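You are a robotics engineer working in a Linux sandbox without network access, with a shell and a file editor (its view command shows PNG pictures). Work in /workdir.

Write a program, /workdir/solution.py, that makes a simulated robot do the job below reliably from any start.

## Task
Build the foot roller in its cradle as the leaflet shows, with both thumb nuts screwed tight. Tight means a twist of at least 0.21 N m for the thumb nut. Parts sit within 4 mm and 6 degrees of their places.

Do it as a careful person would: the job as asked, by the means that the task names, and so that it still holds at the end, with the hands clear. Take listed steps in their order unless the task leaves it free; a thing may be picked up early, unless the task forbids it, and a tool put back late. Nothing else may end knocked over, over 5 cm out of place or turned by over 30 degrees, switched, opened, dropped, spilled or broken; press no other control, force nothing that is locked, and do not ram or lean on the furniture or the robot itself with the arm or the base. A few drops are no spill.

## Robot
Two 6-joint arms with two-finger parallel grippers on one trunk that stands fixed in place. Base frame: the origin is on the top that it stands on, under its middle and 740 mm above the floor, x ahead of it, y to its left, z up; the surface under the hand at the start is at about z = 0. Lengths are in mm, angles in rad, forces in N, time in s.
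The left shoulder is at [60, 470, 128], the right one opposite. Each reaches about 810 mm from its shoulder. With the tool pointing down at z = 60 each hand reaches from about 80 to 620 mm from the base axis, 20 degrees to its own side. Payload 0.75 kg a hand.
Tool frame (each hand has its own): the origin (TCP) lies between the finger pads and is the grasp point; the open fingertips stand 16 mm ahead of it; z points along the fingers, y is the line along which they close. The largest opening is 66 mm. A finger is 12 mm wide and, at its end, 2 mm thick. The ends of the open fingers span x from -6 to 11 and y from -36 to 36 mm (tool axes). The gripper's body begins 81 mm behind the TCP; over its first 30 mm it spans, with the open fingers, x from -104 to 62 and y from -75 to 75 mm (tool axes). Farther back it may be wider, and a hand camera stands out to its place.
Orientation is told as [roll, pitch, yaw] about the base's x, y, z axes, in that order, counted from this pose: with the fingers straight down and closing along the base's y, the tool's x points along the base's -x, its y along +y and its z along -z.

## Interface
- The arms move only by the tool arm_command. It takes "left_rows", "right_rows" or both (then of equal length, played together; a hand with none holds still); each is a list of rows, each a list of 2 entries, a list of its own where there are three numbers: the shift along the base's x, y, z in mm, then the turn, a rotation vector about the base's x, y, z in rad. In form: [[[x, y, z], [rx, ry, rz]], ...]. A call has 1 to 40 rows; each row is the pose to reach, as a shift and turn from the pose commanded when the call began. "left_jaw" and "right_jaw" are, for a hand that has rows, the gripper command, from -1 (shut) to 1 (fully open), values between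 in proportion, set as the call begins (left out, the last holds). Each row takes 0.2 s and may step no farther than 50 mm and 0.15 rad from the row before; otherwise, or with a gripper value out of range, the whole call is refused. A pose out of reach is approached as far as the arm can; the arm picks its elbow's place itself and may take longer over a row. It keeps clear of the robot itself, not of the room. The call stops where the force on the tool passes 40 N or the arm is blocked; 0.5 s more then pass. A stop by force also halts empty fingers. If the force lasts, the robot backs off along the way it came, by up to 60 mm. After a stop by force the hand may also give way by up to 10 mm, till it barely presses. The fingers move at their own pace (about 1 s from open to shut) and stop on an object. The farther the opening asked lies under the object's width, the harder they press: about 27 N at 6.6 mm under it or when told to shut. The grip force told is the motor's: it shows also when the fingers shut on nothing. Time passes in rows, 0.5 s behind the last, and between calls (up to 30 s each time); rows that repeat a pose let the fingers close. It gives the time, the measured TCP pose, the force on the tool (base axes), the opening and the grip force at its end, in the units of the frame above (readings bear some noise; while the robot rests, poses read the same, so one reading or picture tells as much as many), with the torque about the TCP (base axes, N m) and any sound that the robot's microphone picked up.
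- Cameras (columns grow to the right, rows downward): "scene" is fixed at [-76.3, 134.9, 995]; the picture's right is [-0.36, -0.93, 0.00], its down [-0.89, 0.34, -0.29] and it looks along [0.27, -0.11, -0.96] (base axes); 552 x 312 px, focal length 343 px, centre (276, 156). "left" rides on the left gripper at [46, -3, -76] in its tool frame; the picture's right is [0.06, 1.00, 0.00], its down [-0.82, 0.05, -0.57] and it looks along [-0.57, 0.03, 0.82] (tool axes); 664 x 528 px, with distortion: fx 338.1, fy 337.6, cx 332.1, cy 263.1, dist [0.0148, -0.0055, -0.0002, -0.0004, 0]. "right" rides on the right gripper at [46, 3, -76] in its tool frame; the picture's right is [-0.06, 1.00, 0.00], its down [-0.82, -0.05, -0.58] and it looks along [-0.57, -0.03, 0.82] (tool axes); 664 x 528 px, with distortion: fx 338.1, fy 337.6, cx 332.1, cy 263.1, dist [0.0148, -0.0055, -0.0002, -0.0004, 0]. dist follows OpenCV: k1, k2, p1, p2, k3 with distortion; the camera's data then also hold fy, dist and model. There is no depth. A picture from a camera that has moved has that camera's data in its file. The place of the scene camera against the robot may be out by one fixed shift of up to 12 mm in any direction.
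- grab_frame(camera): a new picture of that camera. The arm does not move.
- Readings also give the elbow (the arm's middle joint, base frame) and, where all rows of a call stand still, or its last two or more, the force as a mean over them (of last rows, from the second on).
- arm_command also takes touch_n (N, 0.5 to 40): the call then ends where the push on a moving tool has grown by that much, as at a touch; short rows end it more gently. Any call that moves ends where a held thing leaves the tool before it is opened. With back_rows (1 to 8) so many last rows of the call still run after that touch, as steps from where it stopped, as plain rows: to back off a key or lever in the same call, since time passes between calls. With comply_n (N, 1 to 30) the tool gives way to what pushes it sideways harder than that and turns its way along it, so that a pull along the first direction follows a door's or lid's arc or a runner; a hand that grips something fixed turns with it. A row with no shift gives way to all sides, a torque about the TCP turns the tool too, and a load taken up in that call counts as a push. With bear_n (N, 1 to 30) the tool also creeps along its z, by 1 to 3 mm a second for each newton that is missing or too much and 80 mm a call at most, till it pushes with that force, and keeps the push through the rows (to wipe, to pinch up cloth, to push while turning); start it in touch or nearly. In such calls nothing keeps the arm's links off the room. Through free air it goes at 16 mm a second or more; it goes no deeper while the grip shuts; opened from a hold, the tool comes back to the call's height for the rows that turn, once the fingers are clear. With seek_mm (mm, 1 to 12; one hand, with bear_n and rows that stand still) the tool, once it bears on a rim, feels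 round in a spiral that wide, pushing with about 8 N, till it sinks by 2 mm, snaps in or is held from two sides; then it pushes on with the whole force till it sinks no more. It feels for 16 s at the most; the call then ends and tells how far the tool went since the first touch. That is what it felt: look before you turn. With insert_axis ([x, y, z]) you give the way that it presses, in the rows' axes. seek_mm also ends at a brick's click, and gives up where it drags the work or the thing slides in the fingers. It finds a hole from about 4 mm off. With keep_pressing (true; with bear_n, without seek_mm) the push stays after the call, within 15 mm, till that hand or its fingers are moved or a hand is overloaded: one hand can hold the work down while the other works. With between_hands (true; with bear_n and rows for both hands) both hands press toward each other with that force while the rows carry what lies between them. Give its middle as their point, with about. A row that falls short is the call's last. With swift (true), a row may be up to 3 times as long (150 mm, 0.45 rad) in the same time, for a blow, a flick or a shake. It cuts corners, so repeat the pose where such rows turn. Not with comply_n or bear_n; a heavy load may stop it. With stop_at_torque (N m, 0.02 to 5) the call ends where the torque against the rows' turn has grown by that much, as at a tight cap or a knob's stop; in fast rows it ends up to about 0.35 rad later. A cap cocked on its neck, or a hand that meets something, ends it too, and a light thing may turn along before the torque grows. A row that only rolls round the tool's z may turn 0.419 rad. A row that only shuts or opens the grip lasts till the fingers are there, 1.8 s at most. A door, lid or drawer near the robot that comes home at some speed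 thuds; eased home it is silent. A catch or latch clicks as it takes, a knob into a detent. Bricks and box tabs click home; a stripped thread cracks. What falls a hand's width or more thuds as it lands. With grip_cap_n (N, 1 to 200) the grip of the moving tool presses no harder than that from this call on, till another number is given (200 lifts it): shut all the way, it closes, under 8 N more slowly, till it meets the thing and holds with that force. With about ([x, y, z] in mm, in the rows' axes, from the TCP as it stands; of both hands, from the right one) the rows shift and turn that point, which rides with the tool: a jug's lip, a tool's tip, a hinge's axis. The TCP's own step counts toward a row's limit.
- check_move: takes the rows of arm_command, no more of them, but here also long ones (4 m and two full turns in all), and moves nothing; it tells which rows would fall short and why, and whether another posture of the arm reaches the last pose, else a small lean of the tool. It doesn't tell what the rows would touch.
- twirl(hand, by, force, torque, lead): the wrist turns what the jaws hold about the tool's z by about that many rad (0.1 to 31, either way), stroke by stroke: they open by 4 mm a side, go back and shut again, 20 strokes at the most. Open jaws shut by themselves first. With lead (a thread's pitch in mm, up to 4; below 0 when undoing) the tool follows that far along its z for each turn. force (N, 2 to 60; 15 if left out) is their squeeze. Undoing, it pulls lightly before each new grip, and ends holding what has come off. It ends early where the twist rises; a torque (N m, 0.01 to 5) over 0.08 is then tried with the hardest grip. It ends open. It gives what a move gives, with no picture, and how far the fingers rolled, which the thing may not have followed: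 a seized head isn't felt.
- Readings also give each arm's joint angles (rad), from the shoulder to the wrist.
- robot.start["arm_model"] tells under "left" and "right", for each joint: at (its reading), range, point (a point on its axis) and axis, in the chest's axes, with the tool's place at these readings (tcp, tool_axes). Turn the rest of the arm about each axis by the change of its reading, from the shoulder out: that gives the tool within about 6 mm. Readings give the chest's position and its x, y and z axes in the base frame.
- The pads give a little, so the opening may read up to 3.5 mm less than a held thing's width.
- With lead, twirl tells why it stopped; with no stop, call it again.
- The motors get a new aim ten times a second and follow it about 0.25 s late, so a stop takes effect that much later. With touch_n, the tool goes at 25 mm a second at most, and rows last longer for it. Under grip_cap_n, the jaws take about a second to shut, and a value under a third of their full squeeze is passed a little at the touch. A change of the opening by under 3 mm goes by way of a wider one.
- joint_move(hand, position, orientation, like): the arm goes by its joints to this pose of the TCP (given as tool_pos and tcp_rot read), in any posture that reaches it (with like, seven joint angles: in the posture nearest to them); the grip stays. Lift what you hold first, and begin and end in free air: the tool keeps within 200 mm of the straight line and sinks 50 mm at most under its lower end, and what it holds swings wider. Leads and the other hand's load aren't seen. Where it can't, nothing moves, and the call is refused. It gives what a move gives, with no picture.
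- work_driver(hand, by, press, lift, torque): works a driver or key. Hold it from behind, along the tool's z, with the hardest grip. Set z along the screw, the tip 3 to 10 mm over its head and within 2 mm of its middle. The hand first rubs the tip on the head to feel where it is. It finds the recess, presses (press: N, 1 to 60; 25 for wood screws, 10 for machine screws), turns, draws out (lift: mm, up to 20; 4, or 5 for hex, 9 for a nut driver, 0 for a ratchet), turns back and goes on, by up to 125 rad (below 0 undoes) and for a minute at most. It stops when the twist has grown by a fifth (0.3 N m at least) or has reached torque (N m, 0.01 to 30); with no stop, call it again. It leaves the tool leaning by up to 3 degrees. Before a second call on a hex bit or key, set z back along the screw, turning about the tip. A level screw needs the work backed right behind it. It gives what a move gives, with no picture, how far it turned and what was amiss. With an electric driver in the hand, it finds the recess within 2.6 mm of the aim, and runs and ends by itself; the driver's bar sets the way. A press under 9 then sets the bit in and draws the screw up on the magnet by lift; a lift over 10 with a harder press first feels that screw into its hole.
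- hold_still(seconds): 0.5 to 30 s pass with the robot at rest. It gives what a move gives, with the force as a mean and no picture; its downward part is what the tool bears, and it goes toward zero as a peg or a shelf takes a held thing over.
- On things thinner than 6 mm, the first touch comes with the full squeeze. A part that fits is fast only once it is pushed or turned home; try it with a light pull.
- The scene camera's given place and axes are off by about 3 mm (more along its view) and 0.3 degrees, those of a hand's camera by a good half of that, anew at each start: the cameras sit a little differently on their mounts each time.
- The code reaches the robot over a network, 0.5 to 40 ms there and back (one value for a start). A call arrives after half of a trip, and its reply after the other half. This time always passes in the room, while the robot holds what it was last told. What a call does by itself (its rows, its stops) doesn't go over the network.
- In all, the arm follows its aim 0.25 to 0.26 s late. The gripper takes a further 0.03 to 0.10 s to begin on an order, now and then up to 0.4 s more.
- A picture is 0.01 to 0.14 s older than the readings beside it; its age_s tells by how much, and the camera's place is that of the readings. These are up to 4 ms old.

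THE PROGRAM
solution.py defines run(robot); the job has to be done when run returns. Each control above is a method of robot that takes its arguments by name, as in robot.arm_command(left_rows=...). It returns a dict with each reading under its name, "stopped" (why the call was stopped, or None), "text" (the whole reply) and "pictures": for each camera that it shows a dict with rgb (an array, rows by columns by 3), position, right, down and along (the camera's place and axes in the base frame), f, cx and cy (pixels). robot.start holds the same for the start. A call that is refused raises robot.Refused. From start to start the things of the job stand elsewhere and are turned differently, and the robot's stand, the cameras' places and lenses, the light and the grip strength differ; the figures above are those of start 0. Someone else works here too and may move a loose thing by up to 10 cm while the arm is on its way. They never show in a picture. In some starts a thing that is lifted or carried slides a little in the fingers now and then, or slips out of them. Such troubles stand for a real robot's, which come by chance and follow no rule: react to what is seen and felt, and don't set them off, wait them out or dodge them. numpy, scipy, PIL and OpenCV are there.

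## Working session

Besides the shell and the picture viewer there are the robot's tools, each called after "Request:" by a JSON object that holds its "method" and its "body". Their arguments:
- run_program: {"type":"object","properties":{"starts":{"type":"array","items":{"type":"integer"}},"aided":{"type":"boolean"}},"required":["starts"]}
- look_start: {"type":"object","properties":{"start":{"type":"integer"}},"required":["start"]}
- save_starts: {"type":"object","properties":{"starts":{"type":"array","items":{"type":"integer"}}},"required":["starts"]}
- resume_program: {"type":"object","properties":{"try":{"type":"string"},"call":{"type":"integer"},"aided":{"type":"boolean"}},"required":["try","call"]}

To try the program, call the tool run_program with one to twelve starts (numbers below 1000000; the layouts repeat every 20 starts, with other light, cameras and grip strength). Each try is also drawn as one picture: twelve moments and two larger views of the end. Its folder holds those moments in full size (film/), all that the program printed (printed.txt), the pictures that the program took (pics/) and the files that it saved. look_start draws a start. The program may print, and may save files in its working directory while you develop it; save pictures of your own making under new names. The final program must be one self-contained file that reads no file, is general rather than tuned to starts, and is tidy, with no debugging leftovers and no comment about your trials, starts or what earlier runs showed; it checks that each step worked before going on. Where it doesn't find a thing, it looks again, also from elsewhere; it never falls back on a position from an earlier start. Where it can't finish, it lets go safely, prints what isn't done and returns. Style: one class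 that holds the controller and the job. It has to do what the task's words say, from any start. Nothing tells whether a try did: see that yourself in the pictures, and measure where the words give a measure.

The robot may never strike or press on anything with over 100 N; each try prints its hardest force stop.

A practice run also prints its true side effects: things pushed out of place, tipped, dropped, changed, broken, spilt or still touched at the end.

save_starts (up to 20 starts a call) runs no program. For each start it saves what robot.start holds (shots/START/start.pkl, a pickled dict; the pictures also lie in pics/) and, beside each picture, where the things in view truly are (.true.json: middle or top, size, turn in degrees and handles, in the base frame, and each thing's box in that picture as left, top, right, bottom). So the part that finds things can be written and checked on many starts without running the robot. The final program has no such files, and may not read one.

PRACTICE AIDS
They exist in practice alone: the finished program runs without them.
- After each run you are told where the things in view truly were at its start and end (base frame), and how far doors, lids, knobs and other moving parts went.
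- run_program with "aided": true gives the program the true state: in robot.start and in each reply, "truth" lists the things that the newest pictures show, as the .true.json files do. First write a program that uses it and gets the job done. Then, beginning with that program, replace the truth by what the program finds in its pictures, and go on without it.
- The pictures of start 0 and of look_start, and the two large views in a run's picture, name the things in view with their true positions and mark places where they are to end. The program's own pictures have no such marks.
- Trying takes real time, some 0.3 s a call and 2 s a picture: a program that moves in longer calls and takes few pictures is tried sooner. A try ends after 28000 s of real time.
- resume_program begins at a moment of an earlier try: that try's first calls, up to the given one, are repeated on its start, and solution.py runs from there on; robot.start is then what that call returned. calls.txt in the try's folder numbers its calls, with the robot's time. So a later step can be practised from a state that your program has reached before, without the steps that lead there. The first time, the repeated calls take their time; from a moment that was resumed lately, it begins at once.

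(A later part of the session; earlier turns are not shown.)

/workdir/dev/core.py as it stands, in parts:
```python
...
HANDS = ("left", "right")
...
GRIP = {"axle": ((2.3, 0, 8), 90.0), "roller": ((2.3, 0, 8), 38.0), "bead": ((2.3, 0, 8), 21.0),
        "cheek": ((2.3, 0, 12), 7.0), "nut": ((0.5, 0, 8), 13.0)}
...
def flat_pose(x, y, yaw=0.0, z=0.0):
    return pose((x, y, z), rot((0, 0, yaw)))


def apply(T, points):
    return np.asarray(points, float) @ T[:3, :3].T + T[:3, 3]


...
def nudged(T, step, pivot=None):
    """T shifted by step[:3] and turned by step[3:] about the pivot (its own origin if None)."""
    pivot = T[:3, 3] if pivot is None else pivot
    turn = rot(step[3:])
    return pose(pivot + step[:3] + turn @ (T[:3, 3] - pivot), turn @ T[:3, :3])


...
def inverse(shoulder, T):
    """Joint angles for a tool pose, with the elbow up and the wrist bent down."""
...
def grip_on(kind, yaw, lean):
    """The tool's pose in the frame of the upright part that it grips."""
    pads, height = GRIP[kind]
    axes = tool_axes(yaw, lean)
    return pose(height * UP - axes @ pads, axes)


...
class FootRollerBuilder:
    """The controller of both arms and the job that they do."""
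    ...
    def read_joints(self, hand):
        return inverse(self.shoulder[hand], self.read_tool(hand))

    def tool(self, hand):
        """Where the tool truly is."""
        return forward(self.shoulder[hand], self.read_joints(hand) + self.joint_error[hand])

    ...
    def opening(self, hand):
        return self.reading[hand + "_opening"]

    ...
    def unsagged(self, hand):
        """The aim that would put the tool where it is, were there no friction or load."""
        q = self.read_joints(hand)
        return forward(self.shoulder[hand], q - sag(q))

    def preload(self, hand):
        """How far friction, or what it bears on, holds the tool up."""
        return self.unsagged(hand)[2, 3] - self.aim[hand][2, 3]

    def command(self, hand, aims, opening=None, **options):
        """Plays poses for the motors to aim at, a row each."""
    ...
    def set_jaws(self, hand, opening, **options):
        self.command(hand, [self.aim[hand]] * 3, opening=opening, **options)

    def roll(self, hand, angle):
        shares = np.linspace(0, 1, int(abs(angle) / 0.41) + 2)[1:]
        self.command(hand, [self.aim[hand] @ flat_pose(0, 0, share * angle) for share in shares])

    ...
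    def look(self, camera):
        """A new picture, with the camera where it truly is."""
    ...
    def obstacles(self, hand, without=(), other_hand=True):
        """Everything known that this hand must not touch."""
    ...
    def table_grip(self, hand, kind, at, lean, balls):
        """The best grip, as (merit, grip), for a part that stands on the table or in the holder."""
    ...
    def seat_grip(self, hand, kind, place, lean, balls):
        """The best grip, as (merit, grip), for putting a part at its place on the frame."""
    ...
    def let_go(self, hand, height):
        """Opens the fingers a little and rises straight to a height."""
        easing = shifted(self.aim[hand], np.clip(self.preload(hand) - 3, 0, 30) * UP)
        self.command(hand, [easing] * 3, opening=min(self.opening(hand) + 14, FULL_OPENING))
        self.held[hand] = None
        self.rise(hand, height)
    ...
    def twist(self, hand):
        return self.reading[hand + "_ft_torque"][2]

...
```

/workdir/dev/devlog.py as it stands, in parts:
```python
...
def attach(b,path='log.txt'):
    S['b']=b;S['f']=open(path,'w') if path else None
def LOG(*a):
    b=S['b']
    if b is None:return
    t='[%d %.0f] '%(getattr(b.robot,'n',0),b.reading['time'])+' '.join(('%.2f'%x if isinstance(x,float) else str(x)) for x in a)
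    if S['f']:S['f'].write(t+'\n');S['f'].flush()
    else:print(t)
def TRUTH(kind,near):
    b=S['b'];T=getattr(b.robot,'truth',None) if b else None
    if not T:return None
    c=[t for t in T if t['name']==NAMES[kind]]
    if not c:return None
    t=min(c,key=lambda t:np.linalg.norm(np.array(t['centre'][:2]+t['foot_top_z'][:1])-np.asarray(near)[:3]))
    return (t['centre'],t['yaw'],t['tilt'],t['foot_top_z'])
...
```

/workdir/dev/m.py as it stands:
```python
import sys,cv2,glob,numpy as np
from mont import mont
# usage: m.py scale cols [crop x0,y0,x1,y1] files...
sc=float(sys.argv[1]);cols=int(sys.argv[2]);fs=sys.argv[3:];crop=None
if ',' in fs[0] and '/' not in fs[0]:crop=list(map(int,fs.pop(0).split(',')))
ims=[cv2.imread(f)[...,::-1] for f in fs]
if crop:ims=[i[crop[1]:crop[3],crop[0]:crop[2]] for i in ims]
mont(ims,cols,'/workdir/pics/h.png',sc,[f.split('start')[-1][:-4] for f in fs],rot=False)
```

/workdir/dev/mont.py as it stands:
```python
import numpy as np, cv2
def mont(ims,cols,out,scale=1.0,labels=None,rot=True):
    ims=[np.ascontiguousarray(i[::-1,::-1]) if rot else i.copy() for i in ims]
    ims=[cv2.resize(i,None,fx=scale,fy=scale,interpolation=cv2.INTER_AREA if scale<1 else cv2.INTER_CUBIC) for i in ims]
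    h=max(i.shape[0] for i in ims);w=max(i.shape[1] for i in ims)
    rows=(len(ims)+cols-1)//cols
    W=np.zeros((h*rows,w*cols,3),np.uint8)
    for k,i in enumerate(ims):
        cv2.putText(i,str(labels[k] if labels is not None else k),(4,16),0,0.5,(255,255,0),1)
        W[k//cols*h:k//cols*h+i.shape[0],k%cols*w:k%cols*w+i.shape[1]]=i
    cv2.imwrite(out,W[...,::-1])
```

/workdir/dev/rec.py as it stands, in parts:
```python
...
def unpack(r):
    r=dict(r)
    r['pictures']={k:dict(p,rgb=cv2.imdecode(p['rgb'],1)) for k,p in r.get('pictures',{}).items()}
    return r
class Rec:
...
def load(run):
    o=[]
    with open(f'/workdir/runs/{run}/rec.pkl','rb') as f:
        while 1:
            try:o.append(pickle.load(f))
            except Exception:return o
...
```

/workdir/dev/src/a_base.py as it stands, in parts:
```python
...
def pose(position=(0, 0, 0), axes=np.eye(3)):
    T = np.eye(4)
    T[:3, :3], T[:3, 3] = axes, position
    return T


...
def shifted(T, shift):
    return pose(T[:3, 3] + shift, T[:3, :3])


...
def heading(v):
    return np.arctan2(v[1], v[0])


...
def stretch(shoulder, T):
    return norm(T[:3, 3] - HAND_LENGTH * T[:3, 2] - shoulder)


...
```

Request:
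{"method": "run_program", "body": {"starts": [0,3,7,8,10,11,12,15], "aided": true}}

```text
start 0: the program ran to its end; ended at 455 s after 321 calls; force stops 0; side effects: none; picture: runs/011_start0/film.png
truly, at the start (base frame, mm): upper cheek middle [390.0, -213.0, 7.0], turned 97.0 degrees; axle middle [409.0, 277.0, 69.0], turned -88.0 degrees; axle middle [410.0, 232.0, 69.0], turned -88.0 degrees; axle middle [411.0, 187.0, 69.0], turned -88.0 degrees; ribbed roller middle [135.0, 80.0, 25.0], turned -159.0 degrees; ribbed roller middle [287.0, 241.0, 25.0], turned 100.0 degrees; ribbed roller middle [205.0, 318.0, 25.0], turned -134.0 degrees; ribbed roller middle [391.0, 67.0, 25.0], turned 2.0 degrees; fluted bead middle [300.0, -217.0, 16.0], turned -37.0 degrees; fluted bead middle [412.0, -70.0, 16.0], turned 108.0 degrees; fluted bead middle [181.0, -60.0, 16.0], turned -124.0 degrees; thumb nut middle [104.0, -233.0, 11.0], turned 43.0 degrees; thumb nut middle [231.0, -322.0, 11.0], turned 63.0 degrees; roller frame middle [280.0, 30.0, 81.0], turned -90.0 degrees; axle holder middle [410.0, 232.0, 18.0], turned -88.0 degrees; roller leaflet middle [568.0, 62.0, 133.0], turned -90.0 degrees
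truly, at the end (base frame, mm): upper cheek middle [280.0, 30.0, 133.0], turned 90.0 degrees; axle middle [279.0, 76.0, 76.0], turned -145.0 degrees; axle middle [280.0, 30.0, 76.0], turned -100.0 degrees; axle middle [280.0, -16.0, 76.0], turned -94.0 degrees; ribbed roller middle [280.0, -16.0, 51.0], turned -151.0 degrees; ribbed roller middle [280.0, -17.0, 100.0], turned 55.0 degrees; ribbed roller middle [279.0, 76.0, 100.0], turned -174.0 degrees; ribbed roller middle [280.0, 76.0, 51.0], turned -46.0 degrees; fluted bead middle [280.0, 29.0, 108.0], turned 10.0 degrees; fluted bead middle [280.0, 29.0, 75.0], turned 150.0 degrees; fluted bead middle [280.0, 30.0, 42.0], turned -91.0 degrees; thumb nut middle [104.0, -233.0, 11.0], turned 43.0 degrees; thumb nut middle [231.0, -322.0, 11.0], turned 63.0 degrees; roller frame middle [280.0, 30.0, 81.0], turned -90.0 degrees; axle holder middle [404.0, 237.0, 18.0], turned -89.0 degrees; roller leaflet middle [568.0, 62.0, 133.0], turned -90.0 degrees

start 3: the program ran to its end; ended at 466 s after 342 calls; force stops 0; side effects: none; picture: runs/011_start3/film.png
truly, at the start (base frame, mm): upper cheek middle [314.0, -298.0, 7.0], turned -87.0 degrees; axle middle [257.0, 224.0, 69.0], turned -108.0 degrees; axle middle [243.0, 181.0, 69.0], turned -108.0 degrees; axle middle [229.0, 138.0, 69.0], turned -108.0 degrees; ribbed roller middle [266.0, 23.0, 25.0], turned 90.0 degrees; ribbed roller middle [98.0, 106.0, 25.0], turned -99.0 degrees; ribbed roller middle [26.0, 249.0, 25.0], turned 84.0 degrees; ribbed roller middle [147.0, 234.0, 25.0], turned 55.0 degrees; fluted bead middle [287.0, -94.0, 16.0], turned 160.0 degrees; fluted bead middle [227.0, -372.0, 16.0], turned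 150.0 degrees; fluted bead middle [234.0, -269.0, 16.0], turned 98.0 degrees; thumb nut middle [167.0, -303.0, 11.0], turned -23.0 degrees; thumb nut middle [226.0, -491.0, 11.0], turned -75.0 degrees; axle holder middle [243.0, 181.0, 18.0], turned -108.0 degrees; large dark block middle [197.0, 754.0, 10.0], turned -100.0 degrees; roller leaflet middle [463.0, -69.0, 133.0], turned -89.0 degrees
truly, at the end (base frame, mm): upper cheek middle [180.0, -69.0, 133.0], turned -90.0 degrees; axle middle [180.0, -116.0, 76.0], turned -125.0 degrees; axle middle [180.0, -69.0, 76.0], turned -122.0 degrees; axle middle [180.0, -24.0, 76.0], turned -130.0 degrees; ribbed roller middle [180.0, -116.0, 51.0], turned 132.0 degrees; ribbed roller middle [181.0, -24.0, 51.0], turned -97.0 degrees; ribbed roller middle [180.0, -24.0, 100.0], turned 93.0 degrees; ribbed roller middle [180.0, -116.0, 100.0], turned 36.0 degrees; fluted bead middle [180.0, -69.0, 42.0], turned -163.0 degrees; fluted bead middle [180.0, -69.0, 108.0], turned -152.0 degrees; fluted bead middle [180.0, -68.0, 75.0], turned 136.0 degrees; thumb nut middle [167.0, -303.0, 11.0], turned -23.0 degrees; thumb nut middle [226.0, -491.0, 11.0], turned -75.0 degrees; roller frame middle [180.0, -70.0, 81.0], turned -90.0 degrees; axle holder middle [239.0, 189.0, 18.0], turned -107.0 degrees; roller leaflet middle [463.0, -69.0, 133.0], turned -89.0 degrees

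start 7: the program ran to its end; ended at 461 s after 333 calls; force stops 0; side effects: none; picture: runs/011_start7/film.png
truly, at the start (base frame, mm): upper cheek middle [393.0, -199.0, 7.0], turned -109.0 degrees; axle middle [370.0, 323.0, 69.0], turned -113.0 degrees; axle middle [353.0, 281.0, 69.0], turned -113.0 degrees; axle middle [335.0, 240.0, 69.0], turned -113.0 degrees; ribbed roller middle [175.0, 109.0, 25.0], turned -89.0 degrees; ribbed roller middle [230.0, 299.0, 25.0], turned 120.0 degrees; ribbed roller middle [397.0, 70.0, 25.0], turned -129.0 degrees; fluted bead middle [292.0, -166.0, 16.0], turned -89.0 degrees; fluted bead middle [187.0, -235.0, 16.0], turned 64.0 degrees; fluted bead middle [262.0, -369.0, 16.0], turned 79.0 degrees; thumb nut middle [175.0, -355.0, 11.0], turned 81.0 degrees; thumb nut middle [187.0, -134.0, 11.0], turned 51.0 degrees; roller frame middle [280.0, 30.0, 81.0], turned -90.0 degrees; axle holder middle [353.0, 282.0, 18.0], turned -113.0 degrees; roller leaflet middle [566.0, 16.0, 133.0], turned -88.0 degrees
truly, at the end (base frame, mm): upper cheek middle [280.0, 31.0, 133.0], turned -89.0 degrees; axle middle [281.0, 31.0, 76.0], turned 101.0 degrees; axle middle [280.0, 77.0, 76.0], turned -169.0 degrees; axle middle [280.0, -15.0, 76.0], turned -103.0 degrees; ribbed roller middle [280.0, 77.0, 51.0], turned -107.0 degrees; ribbed roller middle [281.0, -16.0, 100.0], turned 64.0 degrees; ribbed roller middle [280.0, 76.0, 100.0], turned 74.0 degrees; ribbed roller middle [280.0, -16.0, 51.0], turned -168.0 degrees; fluted bead middle [281.0, 31.0, 42.0], turned -48.0 degrees; fluted bead middle [281.0, 31.0, 75.0], turned 93.0 degrees; fluted bead middle [281.0, 32.0, 108.0],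 turned 132.0 degrees; thumb nut middle [175.0, -355.0, 11.0], turned 81.0 degrees; thumb nut middle [187.0, -134.0, 11.0], turned 51.0 degrees; roller frame middle [280.0, 30.0, 81.0], turned -90.0 degrees; axle holder middle [345.0, 287.0, 18.0], turned -113.0 degrees; roller leaflet middle [566.0, 16.0, 133.0], turned -88.0 degrees

start 8: the program ran to its end; ended at 437 s after 310 calls; force stops 0; side effects: none; picture: runs/011_start8/film.png
truly, at the start (base frame, mm): upper cheek middle [382.0, -230.0, 7.0], turned 90.0 degrees; axle middle [387.0, 352.0, 69.0], turned -94.0 degrees; axle middle [384.0, 307.0, 69.0], turned -94.0 degrees; axle middle [381.0, 262.0, 69.0], turned -94.0 degrees; ribbed roller middle [375.0, 116.0, 25.0], turned 174.0 degrees; ribbed roller middle [256.0, 220.0, 25.0], turned -54.0 degrees; ribbed roller middle [263.0, 396.0, 25.0], turned 166.0 degrees; ribbed roller middle [102.0, 91.0, 25.0], turned -87.0 degrees; fluted bead middle [389.0, -26.0, 16.0], turned -9.0 degrees; fluted bead middle [217.0, -192.0, 16.0], turned 65.0 degrees; fluted bead middle [272.0, -324.0, 16.0], turned -108.0 degrees; thumb nut middle [499.0, -306.0, 11.0], turned -106.0 degrees; roller frame middle [280.0, 30.0, 81.0], turned -90.0 degrees; axle holder middle [384.0, 307.0, 18.0], turned -94.0 degrees; roller leaflet middle [567.0, 52.0, 133.0], turned -87.0 degrees
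truly, at the end (base frame, mm): upper cheek middle [280.0, 31.0, 133.0], turned 90.0 degrees; axle middle [280.0, 76.0, 76.0], turned -169.0 degrees; axle middle [280.0, 31.0, 76.0], turned -102.0 degrees; axle middle [280.0, -16.0, 76.0], turned -103.0 degrees; ribbed roller middle [280.0, 76.0, 100.0], turned 121.0 degrees; ribbed roller middle [281.0, -16.0, 100.0], turned -106.0 degrees; ribbed roller middle [280.0, 75.0, 51.0], turned 98.0 degrees; ribbed roller middle [280.0, -16.0, 51.0], turned -81.0 degrees; fluted bead middle [280.0, 31.0, 42.0], turned -68.0 degrees; fluted bead middle [280.0, 30.0, 108.0], turned 94.0 degrees; fluted bead middle [280.0, 30.0, 75.0], turned -53.0 degrees; roller frame middle [280.0, 30.0, 81.0], turned -90.0 degrees; axle holder middle [376.0, 309.0, 18.0], turned -96.0 degrees; roller leaflet middle [567.0, 52.0, 133.0], turned -87.0 degrees

start 10: the program crashed; ended at 245 s after 135 calls; force stops 0; side effects: fr nut1 is still touched; picture: runs/011_start10/film.png
truly, at the start (base frame, mm): upper cheek middle [472.0, -303.0, 7.0], turned 1.0 degrees; axle middle [358.0, 263.0, 69.0], turned -63.0 degrees; axle middle [379.0, 223.0, 69.0], turned -63.0 degrees; axle middle [399.0, 183.0, 69.0], turned -63.0 degrees; ribbed roller middle [313.0, 378.0, 25.0], turned -147.0 degrees; ribbed roller middle [208.0, 129.0, 25.0], turned -24.0 degrees; ribbed roller middle [483.0, 407.0, 25.0], turned -142.0 degrees; ribbed roller middle [409.0, 52.0, 25.0], turned 15.0 degrees; fluted bead middle [343.0, -219.0, 16.0], turned 105.0 degrees; fluted bead middle [470.0, -2.0, 16.0], turned -179.0 degrees; thumb nut middle [232.0, -241.0, 11.0], turned 157.0 degrees; thumb nut middle [158.0, -28.0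, 11.0], turned 143.0 degrees; roller frame middle [330.0, -20.0, 81.0], turned -90.0 degrees; axle holder middle [379.0, 223.0, 18.0], turned -63.0 degrees; roller leaflet middle [621.0, -15.0, 133.0], turned -90.0 degrees
truly, at the end (base frame, mm): upper cheek middle [340.0, -21.0, 135.0], turned 90.0 degrees; axle middle [358.0, 263.0, 69.0], turned -63.0 degrees; axle middle [379.0, 223.0, 69.0], turned -63.0 degrees; axle middle [399.0, 183.0, 69.0], turned -63.0 degrees; ribbed roller middle [313.0, 378.0, 25.0], turned -147.0 degrees; ribbed roller middle [208.0, 129.0, 25.0], turned -24.0 degrees; ribbed roller middle [483.0, 407.0, 25.0], turned -142.0 degrees; ribbed roller middle [409.0, 52.0, 25.0], turned 15.0 degrees; fluted bead middle [343.0, -219.0, 16.0], turned 105.0 degrees; fluted bead middle [252.0, -393.0, 16.0], turned 95.0 degrees; fluted bead middle [470.0, -2.0, 16.0], turned -179.0 degrees; thumb nut middle [232.0, -241.0, 11.0], turned 157.0 degrees; thumb nut middle [341.0, -103.0, 152.0], turned 162.0 degrees; roller frame middle [335.0, -20.0, 82.0], turned -90.0 degrees; roller leaflet middle [621.0, -15.0, 133.0], turned -90.0 degrees; axle holder middle [379.0, 223.0, 18.0], turned -63.0 degrees
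Traceback (most recent call last):
  File "solution.py", line 11, in run
    b.fit_part(kind,np.array(place,float));CHECKPOINT(kind)
    ~~~~~~~~~~^^^^^^^^^^^^^^^^^^^^^^^^^^^^
  File "/workdir/dev/core.py", line 1496, in fit_part
    self.screw_down(hand, frame @ pose(place))
    ~~~~~~~~~~~~~~~^^^^^^^^^^^^^^^^^^^^^^^^^^^
  File "/workdir/dev/core.py", line 1420, in screw_down
    self.roll(hand, ROLL_RANGE - self.read_joints(hand)[5])
    ~~~~~~~~~^^^^^^^^^^^^^^^^^^^^^^^^^^^^^^^^^^^^^^^^^^^^^^
  File "/workdir/dev/core.py", line 854, in roll
    self.command(hand, [self.aim[hand] @ flat_pose(0, 0, share * angle) for share in shares])
    ~~~~~~~~~~~~^^^^^^^^^^^^^^^^^^^^^^^^^^^^^^^^^^^^^^^^^^^^^^^^^^^^^^^^^^^^^^^^^^^^^^^^^^^^^
  File "/workdir/dev/core.py", line 774, in command
    raise RuntimeError(self.reading["stopped"])
RuntimeError: stopped in row 13 (right hand): the held thing left the tool; the commanded pose is now the measured one

start 11: the program crashed; ended at 261 s after 149 calls; force stops 0; side effects: fr nut0 is still touched; picture: runs/011_start11/film.png
truly, at the start (base frame, mm): upper cheek middle [390.0, -285.0, 7.0], turned -65.0 degrees; axle middle [415.0, 323.0, 69.0], turned -97.0 degrees; axle middle [410.0, 279.0, 69.0], turned -97.0 degrees; axle middle [405.0, 234.0, 69.0], turned -97.0 degrees; ribbed roller middle [207.0, 447.0, 25.0], turned 59.0 degrees; ribbed roller middle [353.0, -59.0, 25.0], turned 2.0 degrees; ribbed roller middle [423.0, 104.0, 25.0], turned 114.0 degrees; ribbed roller middle [356.0, 147.0, 25.0], turned -110.0 degrees; fluted bead middle [403.0, 42.0, 16.0], turned 5.0 degrees; fluted bead middle [76.0, -202.0, 16.0], turned -33.0 degrees; fluted bead middle [245.0, -304.0, 16.0],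 turned -65.0 degrees; thumb nut middle [206.0, 139.0, 11.0], turned 170.0 degrees; thumb nut middle [269.0, -198.0, 11.0], turned 53.0 degrees; roller frame middle [280.0, 30.0, 81.0], turned -90.0 degrees; roller leaflet middle [572.0, 42.0, 133.0], turned -89.0 degrees; axle holder middle [410.0, 279.0, 18.0], turned -97.0 degrees
truly, at the end (base frame, mm): upper cheek middle [293.0, 30.0, 135.0], turned -90.0 degrees; ribbed roller middle [207.0, 447.0, 25.0], turned 59.0 degrees; ribbed roller middle [353.0, -59.0, 25.0], turned 2.0 degrees; ribbed roller middle [423.0, 104.0, 25.0], turned 114.0 degrees; ribbed roller middle [356.0, 147.0, 25.0], turned -110.0 degrees; fluted bead middle [403.0, 42.0, 16.0], turned 5.0 degrees; fluted bead middle [76.0, -202.0, 16.0], turned -33.0 degrees; fluted bead middle [245.0, -304.0, 16.0], turned -65.0 degrees; thumb nut middle [295.0, 113.0, 152.0], turned -111.0 degrees; thumb nut middle [269.0, -198.0, 11.0], turned 53.0 degrees; roller frame middle [287.0, 30.0, 83.0], turned -90.0 degrees; axle holder middle [410.0, 279.0, 18.0], turned -97.0 degrees; roller leaflet middle [572.0, 42.0, 133.0], turned -89.0 degrees
Traceback (most recent call last):
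  File "solution.py", line 11, in run
    b.fit_part(kind,np.array(place,float));CHECKPOINT(kind)
    ~~~~~~~~~~^^^^^^^^^^^^^^^^^^^^^^^^^^^^
  File "/workdir/dev/core.py", line 1496, in fit_part
    self.screw_down(hand, frame @ pose(place))
    ~~~~~~~~~~~~~~~^^^^^^^^^^^^^^^^^^^^^^^^^^^
  File "/workdir/dev/core.py", line 1420, in screw_down
    self.roll(hand, ROLL_RANGE - self.read_joints(hand)[5])
    ~~~~~~~~~^^^^^^^^^^^^^^^^^^^^^^^^^^^^^^^^^^^^^^^^^^^^^^
  File "/workdir/dev/core.py", line 854, in roll
    self.command(hand, [self.aim[hand] @ flat_pose(0, 0, share * angle) for share in shares])
    ~~~~~~~~~~~~^^^^^^^^^^^^^^^^^^^^^^^^^^^^^^^^^^^^^^^^^^^^^^^^^^^^^^^^^^^^^^^^^^^^^^^^^^^^^
  File "/workdir/dev/core.py", line 774, in command
    raise RuntimeError(self.reading["stopped"])
RuntimeError: stopped in row 7 (left hand): the held thing left the tool; the commanded pose is now the measured one

start 12: the program crashed; ended at 236 s after 129 calls; force stops 0; side effects: fr nut0 is still touched; picture: runs/011_start12/film.png
truly, at the start (base frame, mm): upper cheek middle [328.0, -380.0, 7.0], turned 170.0 degrees; axle middle [311.0, 197.0, 69.0], turned -86.0 degrees; axle middle [314.0, 152.0, 69.0], turned -86.0 degrees; axle middle [317.0, 107.0, 69.0], turned -86.0 degrees; ribbed roller middle [105.0, -33.0, 25.0], turned 17.0 degrees; ribbed roller middle [122.0, 115.0, 25.0], turned 101.0 degrees; ribbed roller middle [263.0, 355.0, 25.0], turned 178.0 degrees; ribbed roller middle [169.0, 226.0, 25.0], turned -63.0 degrees; fluted bead middle [324.0, -155.0, 16.0], turned -141.0 degrees; fluted bead middle [71.0, -213.0, 16.0], turned 30.0 degrees; fluted bead middle [380.0, -67.0, 16.0], turned 73.0 degrees; thumb nut middle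 [252.0, -290.0, 11.0], turned 136.0 degrees; thumb nut middle [403.0, -255.0, 11.0], turned 7.0 degrees; roller leaflet middle [521.0, -7.0, 133.0], turned -89.0 degrees; axle holder middle [314.0, 152.0, 18.0], turned -86.0 degrees; roller frame middle [230.0, -20.0, 81.0], turned -90.0 degrees
truly, at the end (base frame, mm): upper cheek middle [243.0, -24.0, 138.0], turned -90.0 degrees; axle middle [311.0, 197.0, 69.0], turned -86.0 degrees; axle middle [314.0, 152.0, 69.0], turned -86.0 degrees; axle middle [317.0, 107.0, 69.0], turned -86.0 degrees; ribbed roller middle [105.0, -33.0, 25.0], turned 17.0 degrees; ribbed roller middle [122.0, 115.0, 25.0], turned 101.0 degrees; ribbed roller middle [263.0, 355.0, 25.0], turned 178.0 degrees; ribbed roller middle [169.0, 226.0, 25.0], turned -63.0 degrees; fluted bead middle [71.0, -213.0, 16.0], turned 30.0 degrees; fluted bead middle [380.0, -67.0, 16.0], turned 73.0 degrees; thumb nut middle [245.0, -108.0, 153.0], turned 176.0 degrees; thumb nut middle [403.0, -255.0, 11.0], turned 7.0 degrees; roller frame middle [237.0, -22.0, 86.0], turned -90.0 degrees; axle holder middle [314.0, 152.0, 18.0], turned -86.0 degrees; roller leaflet middle [521.0, -7.0, 133.0], turned -89.0 degrees
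Traceback (most recent call last):
  File "solution.py", line 11, in run
    b.fit_part(kind,np.array(place,float));CHECKPOINT(kind)
    ~~~~~~~~~~^^^^^^^^^^^^^^^^^^^^^^^^^^^^
  File "/workdir/dev/core.py", line 1496, in fit_part
    self.screw_down(hand, frame @ pose(place))
    ~~~~~~~~~~~~~~~^^^^^^^^^^^^^^^^^^^^^^^^^^^
  File "/workdir/dev/core.py", line 1420, in screw_down
    self.roll(hand, ROLL_RANGE - self.read_joints(hand)[5])
    ~~~~~~~~~^^^^^^^^^^^^^^^^^^^^^^^^^^^^^^^^^^^^^^^^^^^^^^
  File "/workdir/dev/core.py", line 854, in roll
    self.command(hand, [self.aim[hand] @ flat_pose(0, 0, share * angle) for share in shares])
    ~~~~~~~~~~~~^^^^^^^^^^^^^^^^^^^^^^^^^^^^^^^^^^^^^^^^^^^^^^^^^^^^^^^^^^^^^^^^^^^^^^^^^^^^^
  File "/workdir/dev/core.py", line 774, in command
    raise RuntimeError(self.reading["stopped"])
RuntimeError: stopped in row 13 (right hand): the held thing left the tool; the commanded pose is now the measured one

start 15: the program crashed; ended at 129 s after 72 calls; force stops 0; side effects: none; picture: runs/011_start15/film.png
truly, at the start (base frame, mm): upper cheek middle [507.0, -453.0, 7.0], turned 175.0 degrees; axle middle [461.0, 213.0, 69.0], turned -104.0 degrees; axle middle [451.0, 169.0, 69.0], turned -104.0 degrees; axle middle [440.0, 125.0, 69.0], turned -104.0 degrees; ribbed roller middle [320.0, 185.0, 25.0], turned 152.0 degrees; ribbed roller middle [389.0, 311.0, 25.0], turned -80.0 degrees; ribbed roller middle [466.0, 347.0, 25.0], turned -18.0 degrees; ribbed roller middle [268.0, 316.0, 25.0], turned -63.0 degrees; fluted bead middle [121.0, -166.0, 16.0], turned -75.0 degrees; fluted bead middle [228.0, -243.0, 16.0], turned 10.0 degrees; fluted bead middle [338.0, -412.0, 16.0], turned -179.0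 degrees; thumb nut middle [394.0, 5.0, 11.0], turned -51.0 degrees; thumb nut middle [161.0, -11.0, 11.0], turned -162.0 degrees; roller frame middle [330.0, -20.0, 81.0], turned -90.0 degrees; axle holder middle [451.0, 169.0, 18.0], turned -104.0 degrees; roller leaflet middle [533.0, -143.0, 133.0], turned -91.0 degrees
truly, at the end (base frame, mm): upper cheek middle [331.0, -19.0, 133.0], turned -90.0 degrees; axle middle [461.0, 213.0, 69.0], turned -104.0 degrees; axle middle [451.0, 169.0, 69.0], turned -104.0 degrees; axle middle [440.0, 125.0, 69.0], turned -104.0 degrees; ribbed roller middle [320.0, 185.0, 25.0], turned 152.0 degrees; ribbed roller middle [389.0, 311.0, 25.0], turned -80.0 degrees; ribbed roller middle [466.0, 347.0, 25.0], turned -18.0 degrees; ribbed roller middle [268.0, 316.0, 25.0], turned -63.0 degrees; fluted bead middle [121.0, -166.0, 16.0], turned -75.0 degrees; fluted bead middle [228.0, -243.0, 16.0], turned 10.0 degrees; fluted bead middle [338.0, -412.0, 16.0], turned -179.0 degrees; thumb nut middle [394.0, 5.0, 11.0], turned -51.0 degrees; thumb nut middle [161.0, -11.0, 11.0], turned -162.0 degrees; roller frame middle [330.0, -20.0, 81.0], turned -90.0 degrees; roller leaflet middle [533.0, -143.0, 133.0], turned -91.0 degrees; axle holder middle [451.0, 169.0, 18.0], turned -104.0 degrees
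Traceback (most recent call last):
  File "solution.py", line 11, in run
    b.fit_part(kind,np.array(place,float));CHECKPOINT(kind)
    ~~~~~~~~~~^^^^^^^^^^^^^^^^^^^^^^^^^^^^
  File "/workdir/dev/core.py", line 1483, in fit_part
    raise RuntimeError("no plan")
RuntimeError: no plan
```

```bash
cd /workdir/runs; for s in 10 11 12; do grep -A60 'on stud' 011_start$s/log.txt | grep -E 'fwd|back|STOP|NOTE' | cut -c1-130; done; head -1 011_start15/log.txt | grep -o "('nut.*"; cat 011_start1[012]/printed.txt | grep -v '^ ' | head -5; ls 011_start10
```

```text
[99 158] fwd Tz 0.06 s5 22 q5 2.885 F 8.00 28.70 [-0.5  1.6  1.3] 4.5 (-31.0, 1, [145.0, 167.0])
[102 164] back Tz -0.06 s5 -7 q5 -2.886 F 0.20 51.70 [ 0.4 -0.4  1.1] 2.6 (-31.0, 0, [145.0, 166.0])
[104 171] fwd Tz 0.13 s5 18 q5 2.885 F 3.90 29.10 [-0.6  0.6  0.9] 2.5 (-1.0, 0, [145.0, 166.0])
[107 176] back Tz -0.06 s5 -7 q5 -2.883 F 0.00 52.10 [ 0.9 -0.   0.8] 2.3 (-2.0, 0, [144.0, 165.0])
[110 184] fwd Tz 0.08 s5 20 q5 2.887 F 6.50 28.70 [-0.6  0.3 -0.3] 1.2 (26.0, 0, [144.0, 165.0])
[113 190] back Tz -0.05 s5 -4 q5 -2.884 F 0.10 51.50 [ 0.4  0.1 -0.1] 1.4 (26.0, 0, [144.0, 165.0])
[115 197] fwd Tz 0.10 s5 15 q5 2.886 F 6.50 28.80 [-0.7  1.2 -0.7] 0.9 (56.0, 0, [143.0, 164.0])
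[118 202] back Tz -0.04 s5 -6 q5 -2.884 F 0.00 51.90 [ 0.1 -0.3 -0.6] 0.9 (55.0, 0, [143.0, 164.0])
[120 209] fwd Tz 0.06 s5 23 q5 2.881 F 6.40 28.70 [-0.7  1.2 -1. ] 0.5 (86.0, 0, [142.0, 163.0])
[123 214] back Tz -0.05 s5 -6 q5 -2.882 F 0.00 51.80 [ 0.5  0.1 -0.3] 1.2 (86.0, 0, [142.0, 163.0])
[125 221] fwd Tz 0.07 s5 19 q5 2.887 F 7.00 28.60 [ 0.2  1.1 -0.9] 0.5 (116.0, 0, [141.0, 162.0])
[128 226] back Tz -0.02 s5 -8 q5 -2.879 F 0.00 52.00 [-0.1 -0.1  0.1] 1.6 (116.0, 0, [141.0, 162.0])
[130 233] fwd Tz 0.05 s5 18 q5 2.888 F 4.80 29.20 [ 0.6  0.2 -0.8] 0.7 (170.0, 1, [140.0, 162.0])
[133 239] back Tz -0.08 s5 -5 q5 -2.879 F 0.10 52.60 [ 0.5 -0.5 -0.6] 0.9 (170.0, 0, [140.0, 161.0])
[135 245] STOPPED stopped in row 13 (right hand): the held thing left the tool; the commanded pose is now the measured one [ 330.9
[108 173] fwd Tz 0.12 s5 9 q5 2.879 F 8.70 28.70 [ 1.  -0.7  2.3] 4.5 (119.0, 0, [146.0, 167.0])
[111 179] back Tz -0.06 s5 -21 q5 -2.881 F 0.00 51.70 [ 0.6 -0.4  1.3] 2.8 (118.0, 0, [146.0, 167.0])
[115 187] fwd Tz 0.11 s5 9 q5 2.885 F 6.50 28.80 [0.4 0.4 1.4] 2.8 (149.0, 0, [145.0, 166.0])
[118 192] back Tz -0.08 s5 -21 q5 -2.882 F 0.10 52.00 [ 0.2 -0.1  1.3] 2.8 (149.0, 0, [145.0, 166.0])
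[120 198] fwd Tz 0.08 s5 9 q5 2.881 F 6.20 28.90 [0.4 0.  1.2] 2.7 (179.0, 0, [144.0, 165.0])
[123 204] back Tz -0.04 s5 -16 q5 -2.881 F 0.10 51.90 [-0.6  1.   0.2] 1.7 (179.0, 0, [144.0, 165.0])
[126 212] fwd Tz 0.05 s5 6 q5 2.883 F 7.10 28.70 [ 0.8 -0.4  0.3] 1.8 (-151.0, 0, [143.0, 164.0])
[129 217] back Tz -0.04 s5 -23 q5 -2.881 F 0.10 52.00 [ 0.6 -0.4  0.2] 1.7 (-151.0, 0, [143.0, 164.0])
[131 224] fwd Tz 0.13 s5 4 q5 2.886 F 7.20 29.10 [ 1.1 -0.2  0.1] 1.6 (-121.0, 0, [142.0, 163.0])
[134 230] back Tz -0.08 s5 -24 q5 -2.879 F 0.10 52.00 [ 0.9 -0.6  0.2] 1.7 (-121.0, 0, [142.0, 163.0])
[137 237] fwd Tz 0.10 s5 10 q5 2.880 F 7.10 29.10 [ 0.8 -0.2  0.2] 1.6 (-91.0, 0, [141.0, 162.0])
[140 243] back Tz -0.02 s5 -20 q5 -2.877 F 0.10 52.00 [ 0.3 -1.  -0. ] 1.5 (-91.0, 0, [141.0, 162.0])
[143 250] fwd Tz 0.08 s5 6 q5 2.882 F 6.80 28.60 [ 1.1  0.1 -0.4] 1.1 (-61.0, 0, [140.0, 161.0])
[146 255] back Tz -0.09 s5 -20 q5 -2.881 F 0.00 51.80 [-0.3  1.3 -0.6] 0.9 (-61.0, 0, [140.0, 161.0])
[149 260] STOPPED stopped in row 7 (left hand): the held thing left the tool; the commanded pose is now the measured one [280.22 1
[88 147] fwd Tz 0.13 s5 14 q5 2.888 F 6.00 28.40 [-1.6  0.4 -0. ] 3.8 (6.0, 1, [145.0, 167.0])
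[91 153] back Tz -0.05 s5 -12 q5 -2.885 F 0.00 51.80 [-1. -2. -0.] 1.5 (5.0, 0, [145.0, 166.0])
[95 161] fwd Tz 0.09 s5 17 q5 2.881 F 5.90 28.50 [-0.4  0.8  0.1] 1.8 (36.0, 0, [145.0, 166.0])
[98 167] back Tz -0.04 s5 -4 q5 -2.894 F 0.00 51.80 [0.8 1.1 0.1] 1.7 (36.0, 0, [145.0, 166.0])
[103 176] fwd Tz 0.09 s5 13 q5 2.891 F 6.40 28.80 [-0.8  1.3  0. ] 1.4 (65.0, 0, [144.0, 165.0])
[106 181] back Tz -0.03 s5 -8 q5 -2.887 F 0.20 52.00 [0.6 0.4 0.3] 1.9 (65.0, 0, [144.0, 165.0])
[108 188] fwd Tz 0.07 s5 18 q5 2.882 F 5.80 28.70 [-0.2  0.9 -0.1] 1.4 (96.0, 0, [143.0, 164.0])
[111 193] back Tz -0.05 s5 -11 q5 -2.881 F 0.00 51.50 [ 0.3  1.2 -0.1] 1.4 (95.0, 0, [143.0, 164.0])
[114 200] fwd Tz 0.10 s5 18 q5 2.886 F 5.90 29.00 [-0.9  0.8 -0.2] 1.2 (126.0, 0, [142.0, 163.0])
[117 206] back Tz -0.05 s5 -7 q5 -2.889 F 0.00 51.80 [-0.6 -0.2 -0. ] 1.4 (125.0, 0, [142.0, 163.0])
[119 212] fwd Tz 0.12 s5 14 q5 2.891 F 5.30 29.00 [-0.3  0.4 -0.1] 1.4 (155.0, 0, [141.0, 162.0])
[122 218] back Tz 0.00 s5 -12 q5 -2.882 F 0.00 51.90 [ 0.6  0.4 -0.2] 1.3 (155.0, 0, [141.0, 162.0])
[124 225] fwd Tz 0.21 s5 18 q5 2.884 F 6.10 29.30 [-0.8  0.7 -0.2] 1.3 (-173.0, 0, [140.0, 161.0])
[127 230] back Tz -0.02 s5 -8 q5 -2.885 F 0.00 51.80 [-0.5 -0.  -0.2] 1.3 (-173.0, 0, [140.0, 161.0])
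[129 236] STOPPED stopped in row 13 (right hand): the held thing left the tool; the commanded pose is now the measured one [231.21
('nut', [391.0, 5.0]), ('nut', [158.0, -10.0])]
Traceback (most recent call last):
RuntimeError: stopped in row 13 (right hand): the held thing left the tool; the commanded pose is now the measured one
Traceback (most recent call last):
RuntimeError: stopped in row 7 (left hand): the held thing left the tool; the commanded pose is now the measured one
Traceback (most recent call last):
calls.txt
film
film.png
log.txt
pics
printed.txt
rec.pkl
solution.py
state_44.pkl
state_74.pkl
state_95.pkl
v0046_close.jpg
v0053_sight.jpg
v0074_check.jpg
v0076_close.jpg
v0085_sight.jpg
```

```bash
cd /workdir/dev && cat > res.py <<'E'
import glob,pickle
from core import *
from rec import *
import devlog
def resume(robot,run,call):
    log=load(run)
    class R: start=unpack(log[0][2])
    b=FootRollerBuilder(R)
    n0=max(n for n in (int(p.split('_')[-1][:-4]) for p in glob.glob(f'/workdir/runs/{run}/state_*.pkl')) if n<=call)
    b.__dict__.update(pickle.load(open(f'/workdir/runs/{run}/state_{n0}.pkl','rb')))
    for name,k,r in log[n0+1:call+1]:
        for h in HANDS:
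            if h+'_rows' in k:
                b.reading=r;b.aim[h]=b.unsagged(h) if r['stopped'] else nudged(b.aim[h],np.ravel(k[h+'_rows'][-1]))
    b.reading=[r for _,_,r in log[:call+1] if 'left_tool_pos' in r][-1]
    b.robot=Rec(robot);devlog.attach(b)
    return b
E
cat > ../solution.py <<'E'
import sys,os; sys.path.insert(0,'/workdir/dev')
from res import *
def run(robot):
    b=resume(robot,'011_start10',128);hand='right';b.look(hand)
    goal=apply(b.frame,(-83.4,0,156.5));pads=GRIP['nut'][0]
    def st(t):
        q=b.read_joints(hand);a=inverse(b.shoulder[hand],b.aim[hand])
        LOG(t,'Tz',b.twist(hand),'s5 %.0f q5 %.3f'%((a[5]-q[5])*1e3,q[5]),'F',b.reading[hand+'_finger_force'],b.opening(hand),(apply(b.tool(hand),pads)-goal).round(1),'%.1f'%b.preload(hand),TRUTH('nut',goal)[1:3],TRUTH('frame',goal)[1])
    b.set_jaws(hand,0,grip_cap_n=10);st('cap')
    try:b.command(hand,[b.aim[hand]@flat_pose(0,0,a) for a in np.arange(1,23)*.25],stop_at_torque=0.08)
    except RuntimeError:pass
    st('stop');b.command(hand,[b.aim[hand]]*3);st('rest')
    b.set_jaws(hand,45,grip_cap_n=200);st('open');b.roll(hand,-2);st('back');b.set_jaws(hand,0);st('shut')
    for k in range(24):
        b.roll(hand,.03);st('inc')
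        if b.twist(hand)>.9:break
    b.let_go(hand,200)
E
```

```text
(no output)
```

Request:
{"method": "resume_program", "body": {"try": "011_start10", "call": 128, "aided": true}}

```text
start 10: the program ran to its end; ended at 263 s after 33 calls; force stops 0; side effects: none; picture: runs/012_start10/film.png
truly, at the start (base frame, mm): upper cheek middle [472.0, -303.0, 7.0], turned 1.0 degrees; axle middle [358.0, 263.0, 69.0], turned -63.0 degrees; axle middle [379.0, 223.0, 69.0], turned -63.0 degrees; axle middle [399.0, 183.0, 69.0], turned -63.0 degrees; ribbed roller middle [313.0, 378.0, 25.0], turned -147.0 degrees; ribbed roller middle [208.0, 129.0, 25.0], turned -24.0 degrees; ribbed roller middle [483.0, 407.0, 25.0], turned -142.0 degrees; ribbed roller middle [409.0, 52.0, 25.0], turned 15.0 degrees; fluted bead middle [343.0, -219.0, 16.0], turned 105.0 degrees; fluted bead middle [470.0, -2.0, 16.0], turned -179.0 degrees; thumb nut middle [232.0, -241.0, 11.0], turned 157.0 degrees; thumb nut middle [158.0, -28.0, 11.0], turned 143.0 degrees; roller frame middle [330.0, -20.0, 81.0], turned -90.0 degrees; axle holder middle [379.0, 223.0, 18.0], turned -63.0 degrees; roller leaflet middle [621.0, -15.0, 133.0], turned -90.0 degrees
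truly, at the end (base frame, mm): upper cheek middle [331.0, -20.0, 133.0], turned 90.0 degrees; axle middle [358.0, 263.0, 69.0], turned -63.0 degrees; axle middle [379.0, 223.0, 69.0], turned -63.0 degrees; axle middle [399.0, 183.0, 69.0], turned -63.0 degrees; ribbed roller middle [313.0, 378.0, 25.0], turned -147.0 degrees; ribbed roller middle [208.0, 129.0, 25.0], turned -24.0 degrees; ribbed roller middle [483.0, 407.0, 25.0], turned -142.0 degrees; ribbed roller middle [409.0, 52.0, 25.0], turned 15.0 degrees; fluted bead middle [343.0, -219.0, 16.0], turned 105.0 degrees; fluted bead middle [470.0, -2.0, 16.0], turned -179.0 degrees; thumb nut middle [232.0, -241.0, 11.0], turned 157.0 degrees; thumb nut middle [330.0, -103.0, 150.0], turned 144.0 degrees; roller frame middle [330.0, -20.0, 81.0], turned -90.0 degrees; axle holder middle [379.0, 223.0, 18.0], turned -63.0 degrees; roller leaflet middle [621.0, -15.0, 133.0], turned -90.0 degrees
```

```bash
cd /workdir/runs && cut -c1-190 $(ls -d 012*)/log.txt
```

```text
[2 229] cap Tz 0.02 s5 5 q5 -2.891 F 8.10 28.90 [-0.5  0.2  0.1] 1.2 (116.0, 0) -90.00
[3 236] STOPPED stopped in row 22 (right hand): the torque grew by the amount asked; the commanded pose is now the measured one [ 333.74 -104.85  164.37]
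[3 236] stop Tz -0.12 s5 0 q5 2.544 F 8.40 29.00 [ 0.5 -0.5 -0.1] 0.0 (165.0, 0) -90.00
[4 238] rest Tz -0.12 s5 2 q5 2.542 F 7.80 28.90 [ 0.5 -0.5 -0.1] -0.0 (166.0, 0) -90.00
[5 239] open Tz 0.00 s5 2 q5 2.542 F 0.00 44.80 [ 0.4 -0.4 -0.1] 0.0 (166.0, 0) -90.00
[6 240] back Tz -0.06 s5 -9 q5 0.553 F 0.00 44.80 [ 0.2 -1.3 -0.1] -0.0 (166.0, 0) -90.00
[7 242] shut Tz 0.06 s5 5 q5 0.539 F 33.10 28.40 [-0.7 -0.  -0.1] 0.0 (165.0, 0) -90.00
[8 243] inc Tz 0.21 s5 16 q5 0.558 F 33.00 28.40 [-0.8  0.4 -0.1] 0.0 (164.0, 0) -90.00
[9 243] inc Tz 0.23 s5 12 q5 0.592 F 32.80 28.40 [-0.9  0.5 -0.1] 0.0 (162.0, 0) -90.00
[10 244] inc Tz 0.28 s5 19 q5 0.615 F 33.20 28.40 [-1.   0.5 -0.3] -0.2 (161.0, 0) -90.00
[11 245] inc Tz 0.29 s5 18 q5 0.646 F 33.20 28.40 [-1.   0.6 -0.3] -0.2 (159.0, 0) -90.00
[12 246] inc Tz 0.30 s5 18 q5 0.676 F 32.60 28.40 [-1.2  0.6 -0.3] -0.2 (157.0, 0) -90.00
[13 246] inc Tz 0.33 s5 14 q5 0.710 F 33.50 28.40 [-1.4  0.6 -0.3] -0.2 (155.0, 0) -90.00
[14 247] inc Tz 0.37 s5 17 q5 0.737 F 32.80 28.40 [-1.6  0.7 -0.2] -0.1 (154.0, 0) -90.00
[15 248] inc Tz 0.37 s5 15 q5 0.768 F 32.90 28.40 [-1.5  0.8 -0.3] -0.2 (152.0, 0) -90.00
[16 249] inc Tz 0.40 s5 19 q5 0.794 F 33.60 28.40 [-1.5  0.8 -0.3] -0.2 (151.0, 0) -90.00
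[17 249] inc Tz 0.46 s5 25 q5 0.819 F 33.00 28.40 [-1.6  0.9 -0.3] -0.2 (149.0, 0) -90.00
[18 250] inc Tz 0.46 s5 22 q5 0.852 F 33.50 28.40 [-1.6  1.  -0.2] -0.1 (147.0, 0) -90.00
[19 251] inc Tz 0.50 s5 27 q5 0.877 F 33.10 28.40 [-1.6  1.  -0.2] -0.1 (146.0, 0) -90.00
[20 252] inc Tz 0.48 s5 24 q5 0.910 F 33.00 28.40 [-1.8  0.9 -0.2] -0.1 (145.0, 0) -90.00
[21 252] inc Tz 0.42 s5 21 q5 0.943 F 32.60 28.40 [-1.8  0.9 -0.2] -0.1 (145.0, 0) -90.00
[22 253] inc Tz 0.44 s5 24 q5 0.970 F 33.00 28.50 [-2.1  0.9 -0.2] -0.1 (145.0, 0) -90.00
[23 254] inc Tz 0.41 s5 20 q5 1.004 F 33.40 28.80 [-2.2  1.  -0.2] -0.1 (144.0, 0) -90.00
[24 255] inc Tz 0.40 s5 20 q5 1.034 F 32.80 28.90 [-2.2  1.  -0.1] -0.0 (144.0, 0) -90.00
[25 255] inc Tz 0.35 s5 24 q5 1.060 F 33.10 28.90 [-2.6  1.1 -0.1] -0.0 (144.0, 1) -90.00
[26 256] inc Tz 0.06 s5 9 q5 1.105 F 32.60 28.80 [-2.5  1.3 -0.1] -0.0 (144.0, 1) -90.00
[27 257] inc Tz 0.21 s5 16 q5 1.128 F 32.80 28.50 [-2.7  1.4  0. ] 0.1 (144.0, 1) -90.00
[28 258] inc Tz 0.20 s5 15 q5 1.159 F 32.90 28.50 [-2.6  1.6  0.1] 0.2 (144.0, 1) -90.00
[29 258] inc Tz 0.18 s5 19 q5 1.185 F 32.60 28.50 [-2.8  1.9  0.2] 0.3 (144.0, 1) -90.00
[30 259] inc Tz 0.22 s5 17 q5 1.217 F 33.10 28.20 [-2.7  2.1  0.2] 0.3 (144.0, 1) -90.00
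[31 260] inc Tz 0.19 s5 20 q5 1.243 F 33.00 28.10 [-3.   2.4  0. ] 0.1 (144.0, 1) -90.00
```

```bash
cd /workdir/dev && cat > t21.py <<'E'
from res import *
import os;os.chdir('/tmp')
class D: start={'pictures':{}};Refused=Exception
b=resume(D,'011_start15',72)
print(b.leaflet[:3,3],heading(b.leaflet[:,0]),b.frame[:3,3],heading(b.frame[:,0]))
for p in b.loose:
  if p.kind=='nut':
    for h in HANDS:
        balls=b.obstacles(h,[p],False)
        print(h,p.pose[:3,3],b.table_grip(h,'nut',p.pose,0,balls) is not None,[b.seat_grip(h,'nut',np.array([x,0,139.5]),0,balls) is not None for x in(-83.4,83.4)],[stretch(b.shoulder[h],shifted(b.frame@pose((x,0,139.5))@grip_on('nut',0,0),25*UP)).round() for x in(-83.4,83.4)])
E
python t21.py; python - <<'E'
import glob,re,collections
P=collections.defaultdict(list);N=collections.defaultdict(list)
for f in glob.glob('/workdir/runs/011*/log.txt'):
    null=False
    for l in open(f):
        if 'NULL' in l:null=True
        m=re.search(r'seated\? (\w+) \[.*?\] (\d+) ([\d.]+) \[(.*)\]',l)
        if m:
            (N if null else P)[m[1]].append('%s/%s/%.1f'%(m[2],m[3][1:],sum(float(x)**2 for x in m[4].split())**.5));null=False
for k in P:print(k,' '.join(P[k]))
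for k in N:print('null',k,' '.join(N[k]))
E
cd ../runs; for s in 0 3 7 8 10 11 12 15; do echo $s $(grep -E 'PLAN|sunk' 011_start$s/log.txt | awk '{ if ($3=="PLAN") printf " %s:", substr($4,1,1); else printf "x"}'); done; cd ../dev; python m.py 0.36 3 $(ls ../runs/011_start7/*check.jpg | sed -n '1p;3p;5p;8p;10p;11p')
```

```text
[ 436. -140.    0.] 6.661338147750939e-16 [327.37 -19.34   0.  ] 1.5716201196996298
left [391.26   4.86  -0.51] False [False, False] [682.0, 550.0]
right [391.26   4.86  -0.51] False [False, False] [522.0, 651.0]
left [158.35 -10.27  -0.46] True [False, False] [682.0, 550.0]
right [158.35 -10.27  -0.46] True [False, False] [522.0, 651.0]
cheek 119/.00/0.9 130/.89/0.5 117/.90/0.9 112/.88/0.2 123/.96/0.8 131/.98/0.2 129/.93/0.3 135/.99/0.8
axle 62/.75/0.4 74/.74/0.3 71/.71/0.4 60/.70/0.4 78/.78/0.2 74/.73/0.5 60/.75/0.3 76/.76/0.4 75/.74/0.3 64/.75/0.4 73/.73/0.3 82/.81/0.3
roller 84/.91/0.4 88/.96/0.7 52/.71/1.5 68/.71/1.8 85/.92/0.4 86/.95/0.8 65/.80/1.1 67/.76/1.8 75/.81/0.5 88/.94/0.6 54/.68/2.2 68/.75/0.8 86/.93/0.5 91/.99/0.8 56/.67/1.5 82/.87/0.8
bead 29/.40/1.2 42/.52/0.4 49/.63/1.2 44/.52/0.8 36/.43/0.9 50/.61/0.6 47/.56/0.5 45/.50/0.4 43/.46/0.4 63/.78/0.5 27/.33/0.5 44/.58/0.8 48/.62/1.2 48/.56/1.1 31/.40/0.7 42/.51/0.4 48/.57/0.5 42/.46/0.8 46/.53/1.0
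null nut 0/.00/0.0 1/.03/0.4 2/.20/0.4 2/.17/0.3 0/.00/0.0 0/.00/0.0 1/.08/0.2 0/.00/0.1
null axle 24/.24/1.2 10/.10/1.3 7/.07/1.1 26/.26/0.8 7/.07/1.0 11/.11/1.1 7/.07/1.2 10/.10/1.0
null roller 14/.15/0.2 11/.12/0.2 13/.14/0.4 7/.07/0.3 8/.09/0.1 11/.12/0.2 16/.19/0.3 29/.31/0.6 8/.09/0.4 13/.14/0.3 13/.16/1.1 19/.20/0.8 9/.10/0.3 11/.12/0.5 11/.12/0.3 16/.17/0.8
null bead 19/.23/0.4 18/.22/0.8 46/.55/0.9 16/.18/0.8 24/.29/0.7 14/.17/0.1 38/.46/0.5 24/.26/0.6 25/.30/0.5 17/.21/0.5 21/.26/0.6 13/.15/0.7 16/.20/0.3 18/.22/1.0 51/.61/1.3 18/.21/0.5
null cheek 32/.21/0.7 23/.18/1.1 47/.26/1.2 43/.22/0.5 28/.22/1.1 17/.13/0.5 32/.18/0.8
0 a:x a:x a:x r:xx r:xx r:xx r:xx b:xx b:xx b:xxx c:xx
3 a:x a:x a:x r:xx r:xx r:xx r:xx b:xx b:xx b:xx c:xxxx
7 a:x a:x a:x r:xx r:xx r:xxx r:xx b:xx b:xx b:xx c:xx
8 a:x a:x a:x r:xx r:xx r:xx r:xx b:xx b:xx b:xx c:xx
10 c:xx n:x
11 c:xx n: n:x
12 c:xx n:x
15 c:xx
```

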